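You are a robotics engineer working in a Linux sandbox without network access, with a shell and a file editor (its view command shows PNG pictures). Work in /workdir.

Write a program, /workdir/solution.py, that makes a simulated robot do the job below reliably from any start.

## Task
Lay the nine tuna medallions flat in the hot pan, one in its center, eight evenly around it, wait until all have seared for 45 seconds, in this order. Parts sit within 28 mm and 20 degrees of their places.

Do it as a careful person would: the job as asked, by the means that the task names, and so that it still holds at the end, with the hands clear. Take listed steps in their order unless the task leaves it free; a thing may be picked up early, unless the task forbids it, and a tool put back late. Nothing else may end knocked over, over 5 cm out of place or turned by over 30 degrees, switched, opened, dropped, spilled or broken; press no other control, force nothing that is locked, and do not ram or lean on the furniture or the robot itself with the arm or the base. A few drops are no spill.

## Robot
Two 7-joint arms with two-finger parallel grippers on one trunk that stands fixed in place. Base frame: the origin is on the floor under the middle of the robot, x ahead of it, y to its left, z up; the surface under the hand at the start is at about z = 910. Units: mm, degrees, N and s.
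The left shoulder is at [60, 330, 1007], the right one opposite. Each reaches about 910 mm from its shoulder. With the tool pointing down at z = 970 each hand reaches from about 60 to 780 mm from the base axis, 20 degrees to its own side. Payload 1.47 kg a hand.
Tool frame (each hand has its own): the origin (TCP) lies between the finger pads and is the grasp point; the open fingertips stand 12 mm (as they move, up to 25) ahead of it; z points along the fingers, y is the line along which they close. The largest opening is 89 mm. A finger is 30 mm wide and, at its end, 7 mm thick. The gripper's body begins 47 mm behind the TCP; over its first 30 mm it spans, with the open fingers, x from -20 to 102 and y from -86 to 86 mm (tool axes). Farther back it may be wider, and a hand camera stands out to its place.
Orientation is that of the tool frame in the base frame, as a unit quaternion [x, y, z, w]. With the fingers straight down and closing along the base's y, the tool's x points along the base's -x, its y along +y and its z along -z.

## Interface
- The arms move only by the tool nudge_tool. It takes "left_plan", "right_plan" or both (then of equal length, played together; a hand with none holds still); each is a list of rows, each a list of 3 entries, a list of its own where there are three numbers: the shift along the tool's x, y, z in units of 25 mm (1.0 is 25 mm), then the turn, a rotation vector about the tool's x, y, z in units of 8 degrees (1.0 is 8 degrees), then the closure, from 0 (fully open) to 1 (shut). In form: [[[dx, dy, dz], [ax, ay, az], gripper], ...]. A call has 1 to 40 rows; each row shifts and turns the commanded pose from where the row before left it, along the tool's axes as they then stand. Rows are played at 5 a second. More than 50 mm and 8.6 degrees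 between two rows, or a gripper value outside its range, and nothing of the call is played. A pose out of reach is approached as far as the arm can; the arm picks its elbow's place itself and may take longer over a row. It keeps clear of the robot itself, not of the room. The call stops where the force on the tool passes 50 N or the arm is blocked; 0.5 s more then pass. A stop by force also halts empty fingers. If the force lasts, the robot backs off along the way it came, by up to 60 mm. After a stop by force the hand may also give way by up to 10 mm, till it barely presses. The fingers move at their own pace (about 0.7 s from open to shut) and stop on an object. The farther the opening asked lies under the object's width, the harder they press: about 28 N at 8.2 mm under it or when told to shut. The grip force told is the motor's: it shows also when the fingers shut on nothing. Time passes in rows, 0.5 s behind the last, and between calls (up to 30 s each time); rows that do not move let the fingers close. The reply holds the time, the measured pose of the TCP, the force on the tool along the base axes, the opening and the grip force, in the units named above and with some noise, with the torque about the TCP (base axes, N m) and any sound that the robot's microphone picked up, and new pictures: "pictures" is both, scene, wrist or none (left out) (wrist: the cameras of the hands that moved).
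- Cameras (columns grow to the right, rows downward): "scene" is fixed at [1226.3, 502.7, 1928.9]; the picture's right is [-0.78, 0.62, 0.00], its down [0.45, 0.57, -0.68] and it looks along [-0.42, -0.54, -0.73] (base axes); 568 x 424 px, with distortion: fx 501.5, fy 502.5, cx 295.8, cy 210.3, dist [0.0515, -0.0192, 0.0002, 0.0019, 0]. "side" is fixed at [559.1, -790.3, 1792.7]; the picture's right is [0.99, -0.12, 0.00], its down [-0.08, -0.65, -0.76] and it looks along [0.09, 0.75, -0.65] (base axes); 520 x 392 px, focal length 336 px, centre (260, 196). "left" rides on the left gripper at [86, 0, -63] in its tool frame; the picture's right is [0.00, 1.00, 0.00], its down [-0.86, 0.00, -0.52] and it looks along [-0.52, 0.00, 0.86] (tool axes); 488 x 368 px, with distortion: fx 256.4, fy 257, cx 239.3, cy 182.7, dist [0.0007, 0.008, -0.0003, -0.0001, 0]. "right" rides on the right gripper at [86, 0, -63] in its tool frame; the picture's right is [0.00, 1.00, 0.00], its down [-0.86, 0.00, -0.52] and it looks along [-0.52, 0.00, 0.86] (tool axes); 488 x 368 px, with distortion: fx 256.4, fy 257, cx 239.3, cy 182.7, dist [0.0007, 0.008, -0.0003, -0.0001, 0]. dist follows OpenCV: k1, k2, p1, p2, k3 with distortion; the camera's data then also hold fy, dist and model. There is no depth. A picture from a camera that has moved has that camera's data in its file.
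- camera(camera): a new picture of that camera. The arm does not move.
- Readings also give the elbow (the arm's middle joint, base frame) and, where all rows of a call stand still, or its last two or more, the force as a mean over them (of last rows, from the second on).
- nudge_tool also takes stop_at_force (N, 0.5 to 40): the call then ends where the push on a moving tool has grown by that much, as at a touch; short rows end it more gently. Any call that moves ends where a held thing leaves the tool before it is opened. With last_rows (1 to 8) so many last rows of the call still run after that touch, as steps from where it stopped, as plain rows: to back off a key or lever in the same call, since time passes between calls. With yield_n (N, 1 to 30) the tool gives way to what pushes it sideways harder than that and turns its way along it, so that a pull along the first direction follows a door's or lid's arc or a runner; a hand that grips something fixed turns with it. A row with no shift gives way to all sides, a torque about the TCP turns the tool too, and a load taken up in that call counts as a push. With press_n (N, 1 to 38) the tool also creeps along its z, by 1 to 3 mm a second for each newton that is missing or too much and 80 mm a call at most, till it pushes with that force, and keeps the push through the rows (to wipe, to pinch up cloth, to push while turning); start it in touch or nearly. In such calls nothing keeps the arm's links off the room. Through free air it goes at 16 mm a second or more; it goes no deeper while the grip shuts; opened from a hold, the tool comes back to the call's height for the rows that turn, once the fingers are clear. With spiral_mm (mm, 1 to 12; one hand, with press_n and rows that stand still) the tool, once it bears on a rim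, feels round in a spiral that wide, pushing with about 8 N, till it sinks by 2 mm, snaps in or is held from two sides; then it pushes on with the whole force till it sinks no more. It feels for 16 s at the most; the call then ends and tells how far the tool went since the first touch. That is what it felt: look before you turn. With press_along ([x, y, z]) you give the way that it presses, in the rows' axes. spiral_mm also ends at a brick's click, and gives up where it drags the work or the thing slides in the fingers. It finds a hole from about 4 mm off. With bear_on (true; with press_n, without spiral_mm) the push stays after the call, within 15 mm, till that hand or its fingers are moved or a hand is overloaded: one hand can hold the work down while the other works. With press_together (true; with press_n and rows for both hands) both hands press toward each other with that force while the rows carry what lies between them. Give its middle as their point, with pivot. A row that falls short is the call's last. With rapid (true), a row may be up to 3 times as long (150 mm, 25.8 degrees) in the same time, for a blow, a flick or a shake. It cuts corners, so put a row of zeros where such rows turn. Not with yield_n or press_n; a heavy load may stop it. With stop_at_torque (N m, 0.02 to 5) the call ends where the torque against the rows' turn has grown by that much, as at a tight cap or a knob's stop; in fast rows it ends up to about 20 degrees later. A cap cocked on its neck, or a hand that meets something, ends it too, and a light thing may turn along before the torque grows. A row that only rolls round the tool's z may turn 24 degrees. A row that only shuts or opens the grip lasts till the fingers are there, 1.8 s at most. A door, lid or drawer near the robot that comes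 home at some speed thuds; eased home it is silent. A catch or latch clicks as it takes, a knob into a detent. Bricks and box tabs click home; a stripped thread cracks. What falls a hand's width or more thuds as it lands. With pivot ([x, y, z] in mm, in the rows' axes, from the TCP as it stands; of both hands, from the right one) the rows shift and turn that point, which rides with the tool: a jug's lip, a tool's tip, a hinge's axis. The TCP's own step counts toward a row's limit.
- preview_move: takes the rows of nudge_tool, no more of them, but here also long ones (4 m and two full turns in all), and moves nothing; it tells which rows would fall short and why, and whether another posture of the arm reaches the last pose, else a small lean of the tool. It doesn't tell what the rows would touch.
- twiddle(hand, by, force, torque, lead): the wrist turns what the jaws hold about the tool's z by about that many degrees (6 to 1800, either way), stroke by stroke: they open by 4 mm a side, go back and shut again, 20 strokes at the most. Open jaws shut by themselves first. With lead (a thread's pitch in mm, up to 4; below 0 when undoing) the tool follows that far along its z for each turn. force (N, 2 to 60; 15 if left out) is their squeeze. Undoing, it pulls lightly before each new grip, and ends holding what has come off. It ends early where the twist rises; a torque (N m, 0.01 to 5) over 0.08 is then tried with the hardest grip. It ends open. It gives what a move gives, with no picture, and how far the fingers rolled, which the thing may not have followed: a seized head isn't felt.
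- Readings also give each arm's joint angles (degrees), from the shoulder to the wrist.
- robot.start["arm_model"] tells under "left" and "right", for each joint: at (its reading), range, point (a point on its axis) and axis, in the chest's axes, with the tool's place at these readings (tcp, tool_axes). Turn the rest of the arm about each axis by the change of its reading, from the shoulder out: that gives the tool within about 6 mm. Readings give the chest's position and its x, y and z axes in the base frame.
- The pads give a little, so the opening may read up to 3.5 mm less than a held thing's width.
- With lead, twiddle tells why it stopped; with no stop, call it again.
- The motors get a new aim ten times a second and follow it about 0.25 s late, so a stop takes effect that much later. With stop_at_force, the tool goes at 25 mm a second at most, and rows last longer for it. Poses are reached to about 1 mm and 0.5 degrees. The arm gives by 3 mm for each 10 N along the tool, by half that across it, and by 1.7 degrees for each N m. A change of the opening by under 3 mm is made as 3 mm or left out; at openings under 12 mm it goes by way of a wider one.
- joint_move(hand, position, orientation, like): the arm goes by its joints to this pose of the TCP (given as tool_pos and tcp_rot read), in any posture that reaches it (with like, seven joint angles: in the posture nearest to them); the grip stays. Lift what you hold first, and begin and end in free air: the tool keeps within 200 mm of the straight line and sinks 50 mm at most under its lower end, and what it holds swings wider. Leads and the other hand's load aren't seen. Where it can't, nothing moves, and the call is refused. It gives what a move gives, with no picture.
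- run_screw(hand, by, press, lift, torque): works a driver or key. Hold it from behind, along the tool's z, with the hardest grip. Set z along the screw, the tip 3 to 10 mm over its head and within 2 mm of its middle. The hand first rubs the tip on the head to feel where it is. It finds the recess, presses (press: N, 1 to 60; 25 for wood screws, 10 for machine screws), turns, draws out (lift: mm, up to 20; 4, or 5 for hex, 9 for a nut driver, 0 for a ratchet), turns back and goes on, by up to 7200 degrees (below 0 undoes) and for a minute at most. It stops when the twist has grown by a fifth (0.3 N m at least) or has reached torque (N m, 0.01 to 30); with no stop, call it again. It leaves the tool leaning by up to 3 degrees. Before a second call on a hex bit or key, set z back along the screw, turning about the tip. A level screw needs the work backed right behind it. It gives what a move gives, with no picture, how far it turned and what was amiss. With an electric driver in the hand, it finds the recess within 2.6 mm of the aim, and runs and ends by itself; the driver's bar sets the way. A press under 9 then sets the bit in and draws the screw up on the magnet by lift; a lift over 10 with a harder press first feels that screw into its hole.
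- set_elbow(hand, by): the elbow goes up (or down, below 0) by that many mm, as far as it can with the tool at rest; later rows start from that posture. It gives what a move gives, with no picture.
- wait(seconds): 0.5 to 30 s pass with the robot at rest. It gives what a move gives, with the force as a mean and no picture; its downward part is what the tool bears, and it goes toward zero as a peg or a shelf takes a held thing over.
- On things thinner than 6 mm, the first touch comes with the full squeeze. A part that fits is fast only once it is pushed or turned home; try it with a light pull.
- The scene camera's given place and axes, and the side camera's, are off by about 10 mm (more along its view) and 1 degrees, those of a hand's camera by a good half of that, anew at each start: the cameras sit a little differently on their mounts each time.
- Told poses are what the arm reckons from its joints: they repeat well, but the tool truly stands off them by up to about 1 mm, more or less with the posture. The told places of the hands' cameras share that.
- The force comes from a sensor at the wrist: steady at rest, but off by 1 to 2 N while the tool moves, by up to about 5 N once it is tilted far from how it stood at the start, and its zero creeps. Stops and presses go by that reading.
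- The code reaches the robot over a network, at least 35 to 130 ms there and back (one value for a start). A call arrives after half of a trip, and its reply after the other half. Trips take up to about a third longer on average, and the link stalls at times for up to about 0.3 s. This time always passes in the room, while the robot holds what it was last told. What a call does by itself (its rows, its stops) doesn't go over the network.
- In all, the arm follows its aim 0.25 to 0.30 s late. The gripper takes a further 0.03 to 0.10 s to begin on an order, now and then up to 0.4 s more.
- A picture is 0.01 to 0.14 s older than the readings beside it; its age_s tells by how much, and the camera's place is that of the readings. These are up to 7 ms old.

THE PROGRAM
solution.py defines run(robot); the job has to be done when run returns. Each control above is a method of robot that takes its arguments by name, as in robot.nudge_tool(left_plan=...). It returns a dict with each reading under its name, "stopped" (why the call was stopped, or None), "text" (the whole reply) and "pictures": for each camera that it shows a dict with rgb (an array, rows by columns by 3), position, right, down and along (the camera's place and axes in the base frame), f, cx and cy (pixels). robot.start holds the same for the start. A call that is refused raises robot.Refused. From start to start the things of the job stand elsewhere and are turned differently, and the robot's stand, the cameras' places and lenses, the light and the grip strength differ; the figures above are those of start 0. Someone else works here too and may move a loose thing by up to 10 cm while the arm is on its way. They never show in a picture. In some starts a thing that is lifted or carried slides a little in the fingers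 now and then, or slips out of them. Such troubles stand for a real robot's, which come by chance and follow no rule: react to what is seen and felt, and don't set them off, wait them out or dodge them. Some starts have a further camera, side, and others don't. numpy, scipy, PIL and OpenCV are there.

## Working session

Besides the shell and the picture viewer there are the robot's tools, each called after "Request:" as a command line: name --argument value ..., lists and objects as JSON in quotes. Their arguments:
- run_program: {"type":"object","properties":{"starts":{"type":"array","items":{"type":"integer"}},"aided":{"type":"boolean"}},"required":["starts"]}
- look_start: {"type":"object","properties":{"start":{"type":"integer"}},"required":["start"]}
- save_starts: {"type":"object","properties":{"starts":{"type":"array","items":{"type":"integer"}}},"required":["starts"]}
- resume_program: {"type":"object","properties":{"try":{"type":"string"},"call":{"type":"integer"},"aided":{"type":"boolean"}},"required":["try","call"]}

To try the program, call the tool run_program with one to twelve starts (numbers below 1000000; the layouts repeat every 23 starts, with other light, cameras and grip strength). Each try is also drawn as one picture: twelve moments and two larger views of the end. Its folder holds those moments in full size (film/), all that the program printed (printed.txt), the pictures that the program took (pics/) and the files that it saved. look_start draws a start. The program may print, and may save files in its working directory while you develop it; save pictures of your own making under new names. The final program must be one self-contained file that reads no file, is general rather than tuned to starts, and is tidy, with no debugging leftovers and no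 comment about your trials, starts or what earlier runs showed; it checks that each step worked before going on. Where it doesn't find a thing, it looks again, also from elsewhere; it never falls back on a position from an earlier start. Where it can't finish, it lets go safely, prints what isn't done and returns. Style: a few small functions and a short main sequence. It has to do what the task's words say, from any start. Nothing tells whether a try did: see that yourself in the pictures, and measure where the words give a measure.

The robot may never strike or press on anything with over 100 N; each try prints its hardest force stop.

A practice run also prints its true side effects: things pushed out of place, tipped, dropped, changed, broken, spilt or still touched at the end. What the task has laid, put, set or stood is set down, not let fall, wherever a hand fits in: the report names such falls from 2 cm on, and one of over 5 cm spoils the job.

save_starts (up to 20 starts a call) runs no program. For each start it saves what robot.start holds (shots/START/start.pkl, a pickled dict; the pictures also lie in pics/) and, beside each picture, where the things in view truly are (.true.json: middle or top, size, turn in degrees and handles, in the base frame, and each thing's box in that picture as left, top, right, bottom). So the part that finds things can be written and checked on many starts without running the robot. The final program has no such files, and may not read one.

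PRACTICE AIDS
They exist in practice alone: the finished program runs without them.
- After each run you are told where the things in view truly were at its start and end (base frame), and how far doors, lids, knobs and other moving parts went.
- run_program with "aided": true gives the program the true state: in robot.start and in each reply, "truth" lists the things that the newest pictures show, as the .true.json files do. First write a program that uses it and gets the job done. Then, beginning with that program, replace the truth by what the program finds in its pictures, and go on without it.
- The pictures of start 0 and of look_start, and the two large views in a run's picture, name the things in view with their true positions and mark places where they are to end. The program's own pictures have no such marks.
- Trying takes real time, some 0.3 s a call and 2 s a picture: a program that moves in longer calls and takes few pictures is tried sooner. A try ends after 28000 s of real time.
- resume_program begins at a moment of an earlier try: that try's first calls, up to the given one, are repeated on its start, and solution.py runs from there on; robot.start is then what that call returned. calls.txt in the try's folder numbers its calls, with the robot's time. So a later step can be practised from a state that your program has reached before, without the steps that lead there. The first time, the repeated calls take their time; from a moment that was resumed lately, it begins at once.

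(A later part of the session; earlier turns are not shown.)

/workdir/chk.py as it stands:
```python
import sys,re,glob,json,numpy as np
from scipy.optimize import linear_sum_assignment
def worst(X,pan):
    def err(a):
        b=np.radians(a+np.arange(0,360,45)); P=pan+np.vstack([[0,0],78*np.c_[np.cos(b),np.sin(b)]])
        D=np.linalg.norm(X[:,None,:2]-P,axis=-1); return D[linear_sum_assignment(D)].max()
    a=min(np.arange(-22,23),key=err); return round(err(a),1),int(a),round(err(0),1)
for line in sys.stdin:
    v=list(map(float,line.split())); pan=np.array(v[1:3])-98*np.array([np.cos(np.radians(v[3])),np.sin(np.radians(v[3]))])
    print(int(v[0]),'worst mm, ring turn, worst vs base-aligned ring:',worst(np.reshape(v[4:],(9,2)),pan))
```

Request:
run_program --starts '[112,113,114,115,116,117,118,119,120,121,122,123]'

```text
start 112: the program ran to its end; ended at 307 s after 162 calls; force stops 0; side effects: none; picture: runs/024_start112/film.png
truly, at the start (base frame, mm): tuna medallion middle [434.0, -68.0, 925.0], turned 90.0 degrees; tuna medallion middle [434.0, 8.0, 925.0], turned 130.0 degrees; tuna medallion middle [434.0, 84.0, 925.0], turned 170.0 degrees; tuna medallion middle [362.0, -68.0, 925.0], turned -150.0 degrees; tuna medallion middle [362.0, 8.0, 925.0], turned -110.0 degrees; tuna medallion middle [362.0, 84.0, 925.0], turned -70.0 degrees; tuna medallion middle [290.0, -69.0, 925.0], turned -30.0 degrees; tuna medallion middle [290.0, 7.0, 925.0], turned 10.0 degrees; tuna medallion middle [290.0, 83.0, 925.0], turned 50.0 degrees; saute pan middle [942.0, 6.0, 993.0], turned 38.0 degrees; medallion tray middle [362.0, 8.0, 915.0], turned 90.0 degrees; turner middle [570.0, -50.0, 920.0], turned -84.0 degrees; tongs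 middle [610.0, -365.0, 925.0], turned 94.0 degrees
truly, at the end (base frame, mm): tuna medallion middle [819.0, 3.0, 947.0], turned 3.0 degrees; tuna medallion middle [870.0, -57.0, 947.0], turned 38.0 degrees; tuna medallion middle [877.0, 21.0, 947.0], turned 95.0 degrees; tuna medallion middle [943.0, -69.0, 947.0], turned 131.0 degrees; tuna medallion middle [927.0, -11.0, 947.0], turned 150.0 degrees; tuna medallion middle [918.0, -119.0, 947.0], turned 159.0 degrees; tuna medallion middle [805.0, -108.0, 947.0], turned -122.0 degrees; tuna medallion middle [857.0, -136.0, 947.0], turned -103.0 degrees; tuna medallion middle [789.0, -49.0, 947.0], turned -57.0 degrees; saute pan middle [942.0, 6.0, 993.0], turned 38.0 degrees; timer dial middle [580.0, -624.0, 941.0], turned to 0.0 degrees (shut 0.0, open 240.0); kitchen timer middle [580.0, -650.0, 921.0], turned 90.0 degrees; tongs middle [610.0, -365.0, 925.0], turned 94.0 degrees; timer start button middle [596.0, -679.0, 934.0], slid to -0.0 (shut 0.0, open 2.0); pilot igniter button middle [708.0, -525.0, 923.0], slid to -0.0 (shut 0.0, open 5.0)
truly, parts that move: timer dial turns from 0 (shut) to 240 (open) degrees: 0 at the start, 0 to 0 on the way, 0 at the end; timer start button slides from 0 (shut) to 2 (open) mm: -0 at the start, -0 to -0 on the way, -0 at the end; pilot igniter button slides from 0 (shut) to 5 (open) mm: -0 at the start, -0 to -0 on the way, -0 at the end; oven temperature dial turns from 0 (shut) to 260 (open) degrees: 0 at the start, 0 to 0 on the way, 0 at the end
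Done: all 9 medallions lie in their places and have seared for 45 s.

start 113: the program ran to its end; ended at 338 s after 173 calls; force stops 0; side effects: none; picture: runs/024_start113/film.png
truly, at the start (base frame, mm): tuna medallion middle [435.0, -78.0, 925.0], turned 89.0 degrees; tuna medallion middle [436.0, -2.0, 925.0], turned 129.0 degrees; tuna medallion middle [437.0, 74.0, 925.0], turned 169.0 degrees; tuna medallion middle [363.0, -77.0, 925.0], turned -151.0 degrees; tuna medallion middle [364.0, -1.0, 925.0], turned -111.0 degrees; tuna medallion middle [365.0, 75.0, 925.0], turned -71.0 degrees; tuna medallion middle [291.0, -76.0, 925.0], turned -31.0 degrees; tuna medallion middle [292.0, 0.0, 925.0], turned 9.0 degrees; tuna medallion middle [293.0, 76.0, 925.0], turned 49.0 degrees; saute pan middle [942.0, 56.0, 993.0], turned 38.0 degrees; medallion tray middle [364.0, -1.0, 915.0], turned 89.0 degrees; turner middle [570.0, 0.0, 920.0], turned -84.0 degrees; tongs middle [610.0, -315.0, 925.0], turned 94.0 degrees
truly, at the end (base frame, mm): tuna medallion middle [814.0, 59.0, 947.0], turned 175.0 degrees; tuna medallion middle [862.0, -5.0, 947.0], turned 47.0 degrees; tuna medallion middle [852.0, -81.0, 947.0], turned 79.0 degrees; tuna medallion middle [941.0, -15.0, 947.0], turned 128.0 degrees; tuna medallion middle [785.0, 7.0, 947.0], turned -8.0 degrees; tuna medallion middle [873.0, 73.0, 947.0], turned 21.0 degrees; tuna medallion middle [927.0, 44.0, 947.0], turned 85.0 degrees; tuna medallion middle [913.0, -65.0, 947.0], turned -108.0 degrees; tuna medallion middle [800.0, -52.0, 947.0], turned -58.0 degrees; saute pan middle [942.0, 56.0, 993.0], turned 38.0 degrees; timer dial middle [580.0, -574.0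, 941.0], turned to 0.0 degrees (shut 0.0, open 240.0); kitchen timer middle [580.0, -600.0, 921.0], turned 90.0 degrees; timer start button middle [596.0, -629.0, 934.0], slid to -0.0 (shut 0.0, open 2.0); tongs middle [610.0, -315.0, 925.0], turned 94.0 degrees; pilot igniter button middle [708.0, -475.0, 923.0], slid to -0.0 (shut 0.0, open 5.0)
truly, parts that move: timer dial turns from 0 (shut) to 240 (open) degrees: 0 at the start, 0 to 0 on the way, 0 at the end; timer start button slides from 0 (shut) to 2 (open) mm: -0 at the start, -0 to -0 on the way, -0 at the end; pilot igniter button slides from 0 (shut) to 5 (open) mm: -0 at the start, -0 to -0 on the way, -0 at the end; oven mode dial turns from 0 (shut) to 270 (open) degrees: 0 at the start, 0 to 0 on the way, 0 at the end
Done: all 9 medallions lie in their places and have seared for 45 s.

start 114: the program ran to its end; ended at 309 s after 153 calls; force stops 0; side effects: none; picture: runs/024_start114/film.png
truly, at the start (base frame, mm): tuna medallion middle [451.0, -163.0, 925.0], turned 91.0 degrees; tuna medallion middle [450.0, -87.0, 925.0], turned 131.0 degrees; tuna medallion middle [449.0, -11.0, 925.0], turned 171.0 degrees; tuna medallion middle [379.0, -164.0, 925.0], turned -149.0 degrees; tuna medallion middle [378.0, -88.0, 925.0], turned -109.0 degrees; tuna medallion middle [377.0, -12.0, 925.0], turned -69.0 degrees; tuna medallion middle [307.0, -165.0, 925.0], turned -29.0 degrees; tuna medallion middle [306.0, -89.0, 925.0], turned 11.0 degrees; tuna medallion middle [305.0, -13.0, 925.0], turned 51.0 degrees; saute pan middle [942.0, -44.0, 993.0], turned 38.0 degrees; medallion tray middle [378.0, -88.0, 915.0], turned 91.0 degrees; turner middle [570.0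, -100.0, 920.0], turned -84.0 degrees
truly, at the end (base frame, mm): tuna medallion middle [866.0, -107.0, 947.0], turned 14.0 degrees; tuna medallion middle [914.0, -44.0, 947.0], turned 34.0 degrees; tuna medallion middle [817.0, -169.0, 947.0], turned 74.0 degrees; tuna medallion middle [943.0, -94.0, 947.0], turned 143.0 degrees; tuna medallion middle [928.0, -152.0, 947.0], turned 144.0 degrees; tuna medallion middle [804.0, -58.0, 947.0], turned 177.0 degrees; tuna medallion middle [857.0, -27.0, 947.0], turned -103.0 degrees; tuna medallion middle [875.0, -180.0, 947.0], turned -87.0 degrees; tuna medallion middle [788.0, -115.0, 947.0], turned -61.0 degrees; saute pan middle [942.0, -44.0, 993.0], turned 38.0 degrees; tongs middle [610.0, -415.0, 925.0], turned 94.0 degrees; timer dial middle [580.0, -674.0, 941.0], turned to 0.0 degrees (shut 0.0, open 240.0); kitchen timer middle [580.0, -700.0, 921.0], turned 90.0 degrees; timer start button middle [596.0, -729.0, 934.0], slid to -0.0 (shut 0.0, open 2.0); pilot igniter button middle [708.0, -575.0, 923.0], slid to -0.0 (shut 0.0, open 5.0)
truly, parts that move: timer dial turns from 0 (shut) to 240 (open) degrees: 0 at the start, 0 to 0 on the way, 0 at the end; timer start button slides from 0 (shut) to 2 (open) mm: -0 at the start, -0 to -0 on the way, -0 at the end; pilot igniter button slides from 0 (shut) to 5 (open) mm: -0 at the start, -0 to -0 on the way, -0 at the end; oven temperature dial turns from 0 (shut) to 260 (open) degrees: 0 at the start, 0 to 0 on the way, 0 at the end; oven mode dial turns from 0 (shut) to 270 (open) degrees: 0 at the start, 0 to 0 on the way, 0 at the end
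Done: all 9 medallions lie in their places and have seared for 45 s.

start 115: the program ran to its end; ended at 379 s after 195 calls; force stops 0; side effects: none; picture: runs/024_start115/film.png
truly, at the start (base frame, mm): tuna medallion middle [463.0, -35.0, 925.0], turned 91.0 degrees; tuna medallion middle [462.0, 41.0, 925.0], turned 131.0 degrees; tuna medallion middle [462.0, 117.0, 925.0], turned 171.0 degrees; tuna medallion middle [391.0, -36.0, 925.0], turned -149.0 degrees; tuna medallion middle [390.0, 40.0, 925.0], turned -109.0 degrees; tuna medallion middle [390.0, 116.0, 925.0], turned -69.0 degrees; tuna medallion middle [319.0, -37.0, 925.0], turned -29.0 degrees; tuna medallion middle [318.0, 39.0, 925.0], turned 11.0 degrees; tuna medallion middle [318.0, 115.0, 925.0], turned 51.0 degrees; saute pan middle [942.0, 56.0, 993.0], turned 38.0 degrees; medallion tray middle [390.0, 40.0, 915.0], turned 91.0 degrees
truly, at the end (base frame, mm): tuna medallion middle [870.0, 76.0, 947.0], turned -174.0 degrees; tuna medallion middle [918.0, -64.0, 947.0], turned 29.0 degrees; tuna medallion middle [941.0, -17.0, 947.0], turned 72.0 degrees; tuna medallion middle [803.0, -52.0, 947.0], turned 140.0 degrees; tuna medallion middle [925.0, 47.0, 947.0], turned -1.0 degrees; tuna medallion middle [812.0, 59.0, 947.0], turned 4.0 degrees; tuna medallion middle [868.0, -7.0, 947.0], turned -126.0 degrees; tuna medallion middle [782.0, 7.0, 947.0], turned 115.0 degrees; tuna medallion middle [855.0, -84.0, 947.0], turned -50.0 degrees; saute pan middle [942.0, 56.0, 993.0], turned 38.0 degrees; timer dial middle [580.0, -574.0, 941.0], turned to 0.0 degrees (shut 0.0, open 240.0); kitchen timer middle [580.0, -600.0, 921.0], turned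 90.0 degrees; timer start button middle [596.0, -629.0, 934.0], slid to -0.0 (shut 0.0, open 2.0); tongs middle [610.0, -315.0, 925.0], turned 94.0 degrees; pilot igniter button middle [708.0, -475.0, 923.0], slid to -0.0 (shut 0.0, open 5.0)
truly, parts that move: timer dial turns from 0 (shut) to 240 (open) degrees: 0 at the start, 0 to 0 on the way, 0 at the end; timer start button slides from 0 (shut) to 2 (open) mm: -0 at the start, -0 to -0 on the way, -0 at the end; pilot igniter button slides from 0 (shut) to 5 (open) mm: -0 at the start, -0 to -0 on the way, -0 at the end; oven temperature dial turns from 0 (shut) to 260 (open) degrees: 0 at the start, 0 to 0 on the way, 0 at the end
Done: all 9 medallions lie in their places and have seared for 45 s.

start 116: the program ran to its end; ended at 305 s after 159 calls; force stops 0; side effects: none; picture: runs/024_start116/film.png
truly, at the start (base frame, mm): tuna medallion middle [443.0, 11.0, 925.0], turned 84.0 degrees; tuna medallion middle [450.0, 87.0, 925.0], turned 124.0 degrees; tuna medallion middle [458.0, 162.0, 925.0], turned 164.0 degrees; tuna medallion middle [371.0, 19.0, 925.0], turned -156.0 degrees; tuna medallion middle [379.0, 94.0, 925.0], turned -116.0 degrees; tuna medallion middle [387.0, 170.0, 925.0], turned -76.0 degrees; tuna medallion middle [299.0, 26.0, 925.0], turned -36.0 degrees; tuna medallion middle [307.0, 102.0, 925.0], turned 4.0 degrees; tuna medallion middle [315.0, 177.0, 925.0], turned 44.0 degrees; saute pan middle [942.0, 156.0, 993.0], turned 38.0 degrees; medallion tray middle [379.0, 94.0, 915.0], turned 84.0 degrees; tongs middle [610.0, -215.0, 925.0], turned 94.0 degrees; turner middle [570.0, 100.0, 920.0], turned -84.0 degrees
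truly, at the end (base frame, mm): tuna medallion middle [874.0, 171.0, 947.0], turned -177.0 degrees; tuna medallion middle [856.0, 17.0, 947.0], turned -165.0 degrees; tuna medallion middle [928.0, 142.0, 947.0], turned -105.0 degrees; tuna medallion middle [820.0, 158.0, 947.0], turned -54.0 degrees; tuna medallion middle [803.0, 49.0, 947.0], turned -9.0 degrees; tuna medallion middle [913.0, 33.0, 947.0], turned 12.0 degrees; tuna medallion middle [789.0, 106.0, 947.0], turned 64.0 degrees; tuna medallion middle [943.0, 84.0, 947.0], turned 88.0 degrees; tuna medallion middle [864.0, 94.0, 947.0], turned 129.0 degrees; saute pan middle [942.0, 156.0, 993.0], turned 38.0 degrees; timer dial middle [580.0, -474.0, 941.0], turned to 0.0 degrees (shut 0.0, open 240.0); timer start button middle [596.0, -529.0, 934.0], slid to -0.0 (shut 0.0, open 2.0); kitchen timer middle [580.0, -500.0, 921.0], turned 90.0 degrees; pilot igniter button middle [708.0, -375.0, 923.0], slid to -0.0 (shut 0.0, open 5.0); tongs middle [610.0, -215.0, 925.0], turned 94.0 degrees
truly, parts that move: timer dial turns from 0 (shut) to 240 (open) degrees: 0 at the start, 0 to 0 on the way, 0 at the end; timer start button slides from 0 (shut) to 2 (open) mm: -0 at the start, -0 to -0 on the way, -0 at the end; pilot igniter button slides from 0 (shut) to 5 (open) mm: -0 at the start, -0 to -0 on the way, -0 at the end; oven temperature dial turns from 0 (shut) to 260 (open) degrees: 0 at the start, 0 to 0 on the way, 0 at the end
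Done: all 9 medallions lie in their places and have seared for 45 s.

start 117: the program ran to its end; ended at 349 s after 173 calls; force stops 0; side effects: none; picture: runs/024_start117/film.png
truly, at the start (base frame, mm): tuna medallion middle [442.0, -108.0, 925.0], turned 83.0 degrees; tuna medallion middle [452.0, -33.0, 925.0], turned 123.0 degrees; tuna medallion middle [461.0, 42.0, 925.0], turned 163.0 degrees; tuna medallion middle [371.0, -99.0, 925.0], turned -157.0 degrees; tuna medallion middle [380.0, -24.0, 925.0], turned -117.0 degrees; tuna medallion middle [390.0, 51.0, 925.0], turned -77.0 degrees; tuna medallion middle [299.0, -90.0, 925.0], turned -37.0 degrees; tuna medallion middle [309.0, -15.0, 925.0], turned 3.0 degrees; tuna medallion middle [319.0, 61.0, 925.0], turned 43.0 degrees; saute pan middle [942.0, 56.0, 993.0], turned 38.0 degrees; medallion tray middle [380.0, -24.0, 915.0], turned 83.0 degrees; turner middle [570.0, 0.0, 920.0], turned -84.0 degrees; tongs middle [610.0, -315.0, 925.0], turned 94.0 degrees
truly, at the end (base frame, mm): tuna medallion middle [869.0, -6.0, 947.0], turned 4.0 degrees; tuna medallion middle [827.0, 61.0, 947.0], turned -165.0 degrees; tuna medallion middle [847.0, -82.0, 947.0], turned 69.0 degrees; tuna medallion middle [908.0, -71.0, 947.0], turned 106.0 degrees; tuna medallion middle [941.0, -25.0, 947.0], turned 153.0 degrees; tuna medallion middle [800.0, -45.0, 947.0], turned 179.0 degrees; tuna medallion middle [932.0, 34.0, 947.0], turned 95.0 degrees; tuna medallion middle [883.0, 68.0, 947.0], turned 106.0 degrees; tuna medallion middle [790.0, 15.0, 947.0], turned 143.0 degrees; saute pan middle [942.0, 56.0, 993.0], turned 38.0 degrees; timer dial middle [580.0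, -574.0, 941.0], turned to 0.0 degrees (shut 0.0, open 240.0); kitchen timer middle [580.0, -600.0, 921.0], turned 90.0 degrees; timer start button middle [596.0, -629.0, 934.0], slid to -0.0 (shut 0.0, open 2.0); tongs middle [610.0, -315.0, 925.0], turned 94.0 degrees; pilot igniter button middle [708.0, -475.0, 923.0], slid to -0.0 (shut 0.0, open 5.0)
truly, parts that move: timer dial turns from 0 (shut) to 240 (open) degrees: 0 at the start, 0 to 0 on the way, 0 at the end; timer start button slides from 0 (shut) to 2 (open) mm: -0 at the start, -0 to -0 on the way, -0 at the end; pilot igniter button slides from 0 (shut) to 5 (open) mm: -0 at the start, -0 to -0 on the way, -0 at the end; oven temperature dial turns from 0 (shut) to 260 (open) degrees: 0 at the start, 0 to 0 on the way, 0 at the end
Done: all 9 medallions lie in their places and have seared for 45 s.

start 118: the program ran to its end; ended at 346 s after 182 calls; force stops 0; side effects: none; picture: runs/024_start118/film.png
truly, at the start (base frame, mm): tuna medallion middle [439.0, 55.0, 925.0], turned 90.0 degrees; tuna medallion middle [440.0, 131.0, 925.0], turned 130.0 degrees; tuna medallion middle [440.0, 207.0, 925.0], turned 170.0 degrees; tuna medallion middle [367.0, 56.0, 925.0], turned -150.0 degrees; tuna medallion middle [368.0, 132.0, 925.0], turned -110.0 degrees; tuna medallion middle [368.0, 208.0, 925.0], turned -70.0 degrees; tuna medallion middle [295.0, 56.0, 925.0], turned -30.0 degrees; tuna medallion middle [296.0, 132.0, 925.0], turned 10.0 degrees; tuna medallion middle [296.0, 208.0, 925.0], turned 50.0 degrees; saute pan middle [942.0, 156.0, 993.0], turned 38.0 degrees; medallion tray middle [368.0, 132.0, 915.0], turned 90.0 degrees; turner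 middle [570.0, 100.0, 920.0], turned -84.0 degrees
truly, at the end (base frame, mm): tuna medallion middle [940.0, 84.0, 947.0], turned 159.0 degrees; tuna medallion middle [922.0, 144.0, 947.0], turned -135.0 degrees; tuna medallion middle [813.0, 156.0, 947.0], turned -108.0 degrees; tuna medallion middle [870.0, 172.0, 947.0], turned -54.0 degrees; tuna medallion middle [800.0, 44.0, 947.0], turned -8.0 degrees; tuna medallion middle [861.0, 96.0, 947.0], turned 7.0 degrees; tuna medallion middle [784.0, 104.0, 947.0], turned 92.0 degrees; tuna medallion middle [909.0, 34.0, 947.0], turned 111.0 degrees; tuna medallion middle [852.0, 20.0, 947.0], turned 121.0 degrees; saute pan middle [942.0, 156.0, 993.0], turned 38.0 degrees; timer dial middle [580.0, -474.0, 941.0], turned to 0.0 degrees (shut 0.0, open 240.0); timer start button middle [596.0, -529.0, 934.0], slid to -0.0 (shut 0.0, open 2.0); kitchen timer middle [580.0, -500.0, 921.0], turned 90.0 degrees; pilot igniter button middle [708.0, -375.0, 923.0], slid to -0.0 (shut 0.0, open 5.0); tongs middle [610.0, -215.0, 925.0], turned 94.0 degrees
truly, parts that move: timer dial turns from 0 (shut) to 240 (open) degrees: 0 at the start, 0 to 0 on the way, 0 at the end; timer start button slides from 0 (shut) to 2 (open) mm: -0 at the start, -0 to -0 on the way, -0 at the end; pilot igniter button slides from 0 (shut) to 5 (open) mm: -0 at the start, -0 to -0 on the way, -0 at the end; oven temperature dial turns from 0 (shut) to 260 (open) degrees: 0 at the start, 0 to 0 on the way, 0 at the end
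Done: all 9 medallions lie in their places and have seared for 45 s.

start 119: the program ran to its end; ended at 352 s after 170 calls; force stops 0; side effects: none; picture: runs/024_start119/film.png
truly, at the start (base frame, mm): tuna medallion middle [454.0, -28.0, 925.0], turned 89.0 degrees; tuna medallion middle [456.0, 48.0, 925.0], turned 129.0 degrees; tuna medallion middle [458.0, 124.0, 925.0], turned 169.0 degrees; tuna medallion middle [382.0, -26.0, 925.0], turned -151.0 degrees; tuna medallion middle [384.0, 50.0, 925.0], turned -111.0 degrees; tuna medallion middle [386.0, 126.0, 925.0], turned -71.0 degrees; tuna medallion middle [310.0, -24.0, 925.0], turned -31.0 degrees; tuna medallion middle [312.0, 52.0, 925.0], turned 9.0 degrees; tuna medallion middle [314.0, 127.0, 925.0], turned 49.0 degrees; saute pan middle [942.0, 56.0, 993.0], turned 38.0 degrees; medallion tray middle [384.0, 50.0, 915.0], turned 89.0 degrees; turner middle [570.0, 0.0, 920.0], turned -84.0 degrees; tongs middle [610.0, -315.0, 925.0], turned 94.0 degrees
truly, at the end (base frame, mm): tuna medallion middle [944.0, -15.0, 947.0], turned 1.0 degrees; tuna medallion middle [865.0, -6.0, 947.0], turned 37.0 degrees; tuna medallion middle [928.0, 42.0, 947.0], turned -96.0 degrees; tuna medallion middle [871.0, 73.0, 947.0], turned -51.0 degrees; tuna medallion middle [912.0, -64.0, 947.0], turned 141.0 degrees; tuna medallion middle [853.0, -84.0, 947.0], turned -170.0 degrees; tuna medallion middle [803.0, -53.0, 947.0], turned -133.0 degrees; tuna medallion middle [786.0, 6.0, 947.0], turned -103.0 degrees; tuna medallion middle [812.0, 56.0, 947.0], turned 127.0 degrees; saute pan middle [942.0, 56.0, 993.0], turned 38.0 degrees; timer dial middle [580.0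, -574.0, 941.0], turned to 0.0 degrees (shut 0.0, open 240.0); kitchen timer middle [580.0, -600.0, 921.0], turned 90.0 degrees; timer start button middle [596.0, -629.0, 934.0], slid to -0.0 (shut 0.0, open 2.0); tongs middle [610.0, -315.0, 925.0], turned 94.0 degrees; pilot igniter button middle [708.0, -475.0, 923.0], slid to -0.0 (shut 0.0, open 5.0)
truly, parts that move: timer dial turns from 0 (shut) to 240 (open) degrees: 0 at the start, 0 to 0 on the way, 0 at the end; timer start button slides from 0 (shut) to 2 (open) mm: -0 at the start, -0 to -0 on the way, -0 at the end; pilot igniter button slides from 0 (shut) to 5 (open) mm: -0 at the start, -0 to -0 on the way, -0 at the end; oven temperature dial turns from 0 (shut) to 260 (open) degrees: 0 at the start, 0 to 0 on the way, 0 at the end
Done: all 9 medallions lie in their places and have seared for 45 s.

start 120: the program ran to its end; ended at 347 s after 173 calls; force stops 0; side effects: none; picture: runs/024_start120/film.png
truly, at the start (base frame, mm): tuna medallion middle [459.0, -74.0, 925.0], turned 96.0 degrees; tuna medallion middle [450.0, 1.0, 925.0], turned 136.0 degrees; tuna medallion middle [442.0, 77.0, 925.0], turned 176.0 degrees; tuna medallion middle [387.0, -82.0, 925.0], turned -144.0 degrees; tuna medallion middle [379.0, -7.0, 925.0], turned -104.0 degrees; tuna medallion middle [370.0, 69.0, 925.0], turned -64.0 degrees; tuna medallion middle [316.0, -90.0, 925.0], turned -24.0 degrees; tuna medallion middle [307.0, -14.0, 925.0], turned 16.0 degrees; tuna medallion middle [299.0, 61.0, 925.0], turned 56.0 degrees; saute pan middle [942.0, 56.0, 993.0], turned 38.0 degrees; medallion tray middle [379.0, -7.0, 915.0], turned 96.0 degrees
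truly, at the end (base frame, mm): tuna medallion middle [789.0, 16.0, 947.0], turned -168.0 degrees; tuna medallion middle [823.0, 62.0, 947.0], turned -154.0 degrees; tuna medallion middle [880.0, 72.0, 947.0], turned -101.0 degrees; tuna medallion middle [941.0, -24.0, 947.0], turned 125.0 degrees; tuna medallion middle [847.0, -79.0, 947.0], turned 163.0 degrees; tuna medallion middle [931.0, 36.0, 947.0], turned 33.0 degrees; tuna medallion middle [868.0, -4.0, 947.0], turned -116.0 degrees; tuna medallion middle [906.0, -71.0, 947.0], turned -93.0 degrees; tuna medallion middle [798.0, -45.0, 947.0], turned -57.0 degrees; saute pan middle [942.0, 56.0, 993.0], turned 38.0 degrees; timer dial middle [580.0, -574.0, 941.0], turned to 0.0 degrees (shut 0.0, open 240.0); kitchen timer middle [580.0, -600.0, 921.0], turned 90.0 degrees; timer start button middle [596.0, -629.0, 934.0], slid to -0.0 (shut 0.0, open 2.0); tongs middle [610.0, -315.0, 925.0], turned 94.0 degrees; pilot igniter button middle [708.0, -475.0, 923.0], slid to -0.0 (shut 0.0, open 5.0)
truly, parts that move: timer dial turns from 0 (shut) to 240 (open) degrees: 0 at the start, 0 to 0 on the way, 0 at the end; timer start button slides from 0 (shut) to 2 (open) mm: -0 at the start, -0 to -0 on the way, -0 at the end; pilot igniter button slides from 0 (shut) to 5 (open) mm: -0 at the start, -0 to -0 on the way, -0 at the end; oven temperature dial turns from 0 (shut) to 260 (open) degrees: 0 at the start, 0 to 0 on the way, 0 at the end
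Done: all 9 medallions lie in their places and have seared for 45 s.

start 121: the program ran to its end; ended at 329 s after 168 calls; force stops 0; side effects: none; picture: runs/024_start121/film.png
truly, at the start (base frame, mm): tuna medallion middle [455.0, 3.0, 925.0], turned 89.0 degrees; tuna medallion middle [456.0, 79.0, 925.0], turned 129.0 degrees; tuna medallion middle [458.0, 155.0, 925.0], turned 169.0 degrees; tuna medallion middle [383.0, 4.0, 925.0], turned -151.0 degrees; tuna medallion middle [384.0, 80.0, 925.0], turned -111.0 degrees; tuna medallion middle [386.0, 156.0, 925.0], turned -71.0 degrees; tuna medallion middle [311.0, 5.0, 925.0], turned -31.0 degrees; tuna medallion middle [312.0, 81.0, 925.0], turned 9.0 degrees; tuna medallion middle [314.0, 157.0, 925.0], turned 49.0 degrees; saute pan middle [942.0, 156.0, 993.0], turned 38.0 degrees; medallion tray middle [384.0, 80.0, 915.0], turned 89.0 degrees; tongs middle [610.0, -215.0, 925.0], turned 94.0 degrees; turner middle [570.0, 100.0, 920.0], turned -84.0 degrees
truly, at the end (base frame, mm): tuna medallion middle [857.0, 17.0, 947.0], turned 142.0 degrees; tuna medallion middle [926.0, 145.0, 947.0], turned -121.0 degrees; tuna medallion middle [814.0, 159.0, 947.0], turned -112.0 degrees; tuna medallion middle [940.0, 87.0, 947.0], turned -67.0 degrees; tuna medallion middle [873.0, 173.0, 947.0], turned -18.0 degrees; tuna medallion middle [801.0, 47.0, 947.0], turned 26.0 degrees; tuna medallion middle [784.0, 106.0, 947.0], turned 69.0 degrees; tuna medallion middle [912.0, 36.0, 947.0], turned 114.0 degrees; tuna medallion middle [866.0, 96.0, 947.0], turned 137.0 degrees; saute pan middle [942.0, 156.0, 993.0], turned 38.0 degrees; timer dial middle [580.0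, -474.0, 941.0], turned to 0.0 degrees (shut 0.0, open 240.0); timer start button middle [596.0, -529.0, 934.0], slid to -0.0 (shut 0.0, open 2.0); kitchen timer middle [580.0, -500.0, 921.0], turned 90.0 degrees; pilot igniter button middle [708.0, -375.0, 923.0], slid to -0.0 (shut 0.0, open 5.0); tongs middle [610.0, -215.0, 925.0], turned 94.0 degrees
truly, parts that move: timer dial turns from 0 (shut) to 240 (open) degrees: 0 at the start, 0 to 0 on the way, 0 at the end; timer start button slides from 0 (shut) to 2 (open) mm: -0 at the start, -0 to -0 on the way, -0 at the end; pilot igniter button slides from 0 (shut) to 5 (open) mm: -0 at the start, -0 to -0 on the way, -0 at the end; oven temperature dial turns from 0 (shut) to 260 (open) degrees: 0 at the start, 0 to 0 on the way, 0 at the end
Done: all 9 medallions lie in their places and have seared for 45 s.

start 122: the program ran to its end; ended at 360 s after 195 calls; force stops 0; side effects: none; picture: runs/024_start122/film.png
truly, at the start (base frame, mm): tuna medallion middle [442.0, -21.0, 925.0], turned 87.0 degrees; tuna medallion middle [445.0, 55.0, 925.0], turned 127.0 degrees; tuna medallion middle [449.0, 131.0, 925.0], turned 167.0 degrees; tuna medallion middle [370.0, -17.0, 925.0], turned -153.0 degrees; tuna medallion middle [373.0, 59.0, 925.0], turned -113.0 degrees; tuna medallion middle [377.0, 135.0, 925.0], turned -73.0 degrees; tuna medallion middle [298.0, -14.0, 925.0], turned -33.0 degrees; tuna medallion middle [302.0, 62.0, 925.0], turned 7.0 degrees; tuna medallion middle [305.0, 138.0, 925.0], turned 47.0 degrees; saute pan middle [942.0, 56.0, 993.0], turned 38.0 degrees; medallion tray middle [373.0, 59.0, 915.0], turned 87.0 degrees; turner middle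 [570.0, 0.0, 920.0], turned -84.0 degrees
truly, at the end (base frame, mm): tuna medallion middle [877.0, 71.0, 947.0], turned 178.0 degrees; tuna medallion middle [904.0, -72.0, 947.0], turned 24.0 degrees; tuna medallion middle [937.0, -22.0, 947.0], turned 73.0 degrees; tuna medallion middle [795.0, -45.0, 947.0], turned 113.0 degrees; tuna medallion middle [929.0, 35.0, 947.0], turned -14.0 degrees; tuna medallion middle [820.0, 62.0, 947.0], turned -1.0 degrees; tuna medallion middle [844.0, -80.0, 947.0], turned -137.0 degrees; tuna medallion middle [863.0, -4.0, 947.0], turned -100.0 degrees; tuna medallion middle [785.0, 16.0, 947.0], turned 131.0 degrees; saute pan middle [942.0, 56.0, 993.0], turned 38.0 degrees; timer dial middle [580.0, -574.0, 941.0], turned to 0.0 degrees (shut 0.0, open 240.0); kitchen timer middle [580.0, -600.0, 921.0], turned 90.0 degrees; timer start button middle [596.0, -629.0, 934.0], slid to -0.0 (shut 0.0, open 2.0); tongs middle [610.0, -315.0, 925.0], turned 94.0 degrees; pilot igniter button middle [708.0, -475.0, 923.0], slid to -0.0 (shut 0.0, open 5.0)
truly, parts that move: timer dial turns from 0 (shut) to 240 (open) degrees: 0 at the start, 0 to 0 on the way, 0 at the end; timer start button slides from 0 (shut) to 2 (open) mm: -0 at the start, -0 to -0 on the way, -0 at the end; pilot igniter button slides from 0 (shut) to 5 (open) mm: -0 at the start, -0 to -0 on the way, -0 at the end; oven temperature dial turns from 0 (shut) to 260 (open) degrees: 0 at the start, 0 to 0 on the way, 0 at the end
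Done: all 9 medallions lie in their places and have seared for 45 s.

start 123: the program ran to its end; ended at 324 s after 163 calls; force stops 0; side effects: none; picture: runs/024_start123/film.png
truly, at the start (base frame, mm): tuna medallion middle [714.0, -147.0, 925.0], turned -175.0 degrees; tuna medallion middle [639.0, -153.0, 925.0], turned -135.0 degrees; tuna medallion middle [563.0, -159.0, 925.0], turned -95.0 degrees; tuna medallion middle [720.0, -219.0, 925.0], turned -55.0 degrees; tuna medallion middle [645.0, -225.0, 925.0], turned -15.0 degrees; tuna medallion middle [569.0, -231.0, 925.0], turned 25.0 degrees; tuna medallion middle [726.0, -290.0, 925.0], turned 65.0 degrees; tuna medallion middle [650.0, -297.0, 925.0], turned 105.0 degrees; tuna medallion middle [575.0, -303.0, 925.0], turned 145.0 degrees; saute pan middle [644.0, 342.0, 993.0], turned 128.0 degrees; turner middle [700.0, -30.0, 920.0], turned 6.0 degrees; burner grate middle [679.0, 257.0, 920.0], turned -180.0 degrees
truly, at the end (base frame, mm): tuna medallion middle [626.0, 275.0, 947.0], turned -145.0 degrees; tuna medallion middle [716.0, 344.0, 947.0], turned -89.0 degrees; tuna medallion middle [656.0, 327.0, 947.0], turned -137.0 degrees; tuna medallion middle [704.0, 268.0, 947.0], turned -31.0 degrees; tuna medallion middle [766.0, 313.0, 947.0], turned 38.0 degrees; tuna medallion middle [698.0, 191.0, 947.0], turned -5.0 degrees; tuna medallion middle [647.0, 218.0, 947.0], turned 30.0 degrees; tuna medallion middle [784.0, 257.0, 947.0], turned 146.0 degrees; tuna medallion middle [755.0, 206.0, 947.0], turned 164.0 degrees; saute pan middle [644.0, 342.0, 993.0], turned 128.0 degrees
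Done: all 9 medallions lie in their places and have seared for 45 s.
```

```bash
cd /workdir && python chk.py <<'E'
112 942 6 38 819 3 870 -57 877 21 943 -69 927 -11 918 -119 805 -108 857 -136 789 -49
113 942 56 38 814 59 862 -5 852 -81 941 -15 785 7 873 73 927 44 913 -65 800 -52
114 942 -44 38 866 -107 914 -44 817 -169 943 -94 928 -152 804 -58 857 -27 875 -180 788 -115
115 942 56 38 870 76 918 -64 941 -17 803 -52 925 47 812 59 868 -7 782 7 855 -84
116 942 156 38 874 171 856 17 928 142 820 158 803 49 913 33 789 106 943 84 864 94
117 942 56 38 869 -6 827 61 847 -82 908 -71 941 -25 800 -45 932 34 883 68 790 15
118 942 156 38 940 84 922 144 813 156 870 172 800 44 861 96 784 104 909 34 852 20
119 942 56 38 944 -15 865 -6 928 42 871 73 912 -64 853 -84 803 -53 786 6 812 56
120 942 56 38 789 16 823 62 880 72 941 -24 847 -79 931 36 868 -4 906 -71 798 -45
121 942 156 38 857 17 926 145 814 159 940 87 873 173 801 47 784 106 912 36 866 96
122 942 56 38 877 71 904 -72 937 -22 795 -45 929 35 820 62 844 -80 863 -4 785 16
123 644 342 128 626 275 716 344 656 327 704 268 766 313 698 191 647 218 784 257 755 206
E
for s in $(seq 112 123); do echo "== $s"; cat runs/024_start$s/printed.txt | tail -5; done; ls runs/024_start115; head -30 runs/024_start115/calls.txt | cut -c1-250
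```

```text
112 worst mm, ring turn, worst vs base-aligned ring: (np.float64(6.1), -7, np.float64(14.7))
113 worst mm, ring turn, worst vs base-aligned ring: (np.float64(3.4), -7, np.float64(12.8))
114 worst mm, ring turn, worst vs base-aligned ring: (np.float64(3.1), 8, np.float64(12.0))
115 worst mm, ring turn, worst vs base-aligned ring: (np.float64(5.7), -7, np.float64(12.8))
116 worst mm, ring turn, worst vs base-aligned ring: (np.float64(2.5), -8, np.float64(12.6))
117 worst mm, ring turn, worst vs base-aligned ring: (np.float64(4.5), -15, np.float64(20.7))
118 worst mm, ring turn, worst vs base-aligned ring: (np.float64(4.9), -7, np.float64(13.0))
119 worst mm, ring turn, worst vs base-aligned ring: (np.float64(4.2), -6, np.float64(12.0))
120 worst mm, ring turn, worst vs base-aligned ring: (np.float64(3.2), -13, np.float64(20.5))
121 worst mm, ring turn, worst vs base-aligned ring: (np.float64(3.5), -7, np.float64(10.8))
122 worst mm, ring turn, worst vs base-aligned ring: (np.float64(5.4), -13, np.float64(20.9))
123 worst mm, ring turn, worst vs base-aligned ring: (np.float64(4.2), -6, np.float64(11.7))
== 112
Done: all 9 medallions lie in their places and have seared for 45 s.
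== 113
Done: all 9 medallions lie in their places and have seared for 45 s.
== 114
Done: all 9 medallions lie in their places and have seared for 45 s.
== 115
Done: all 9 medallions lie in their places and have seared for 45 s.
== 116
Done: all 9 medallions lie in their places and have seared for 45 s.
== 117
Done: all 9 medallions lie in their places and have seared for 45 s.
== 118
Done: all 9 medallions lie in their places and have seared for 45 s.
== 119
Done: all 9 medallions lie in their places and have seared for 45 s.
== 120
Done: all 9 medallions lie in their places and have seared for 45 s.
== 121
Done: all 9 medallions lie in their places and have seared for 45 s.
== 122
Done: all 9 medallions lie in their places and have seared for 45 s.
== 123
Done: all 9 medallions lie in their places and have seared for 45 s.
calls.txt
film
film.png
pics
printed.txt
solution.py
1 3.4 s joint_move
2 6.2 s joint_move
3 10.0 s nudge_tool
4 10.1 s camera
5 11.7 s nudge_tool
6 11.7 s camera
7 13.5 s nudge_tool
8 13.6 s camera
9 17.9 s nudge_tool
10 22.2 s nudge_tool
11 22.3 s camera
12 24.0 s nudge_tool
13 24.1 s camera
14 25.7 s nudge_tool
15 25.8 s camera
16 29.0 s nudge_tool
17 29.1 s camera
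18 31.1 s nudge_tool
19 31.2 s camera
20 37.7 s nudge_tool
21 37.8 s camera
22 41.1 s nudge_tool
23 41.2 s camera
24 42.2 s nudge_tool
25 43.2 s nudge_tool
26 46.7 s nudge_tool
27 46.8 s camera
28 51.3 s nudge_tool
29 52.5 s nudge_tool
30 53.8 s nudge_tool
```

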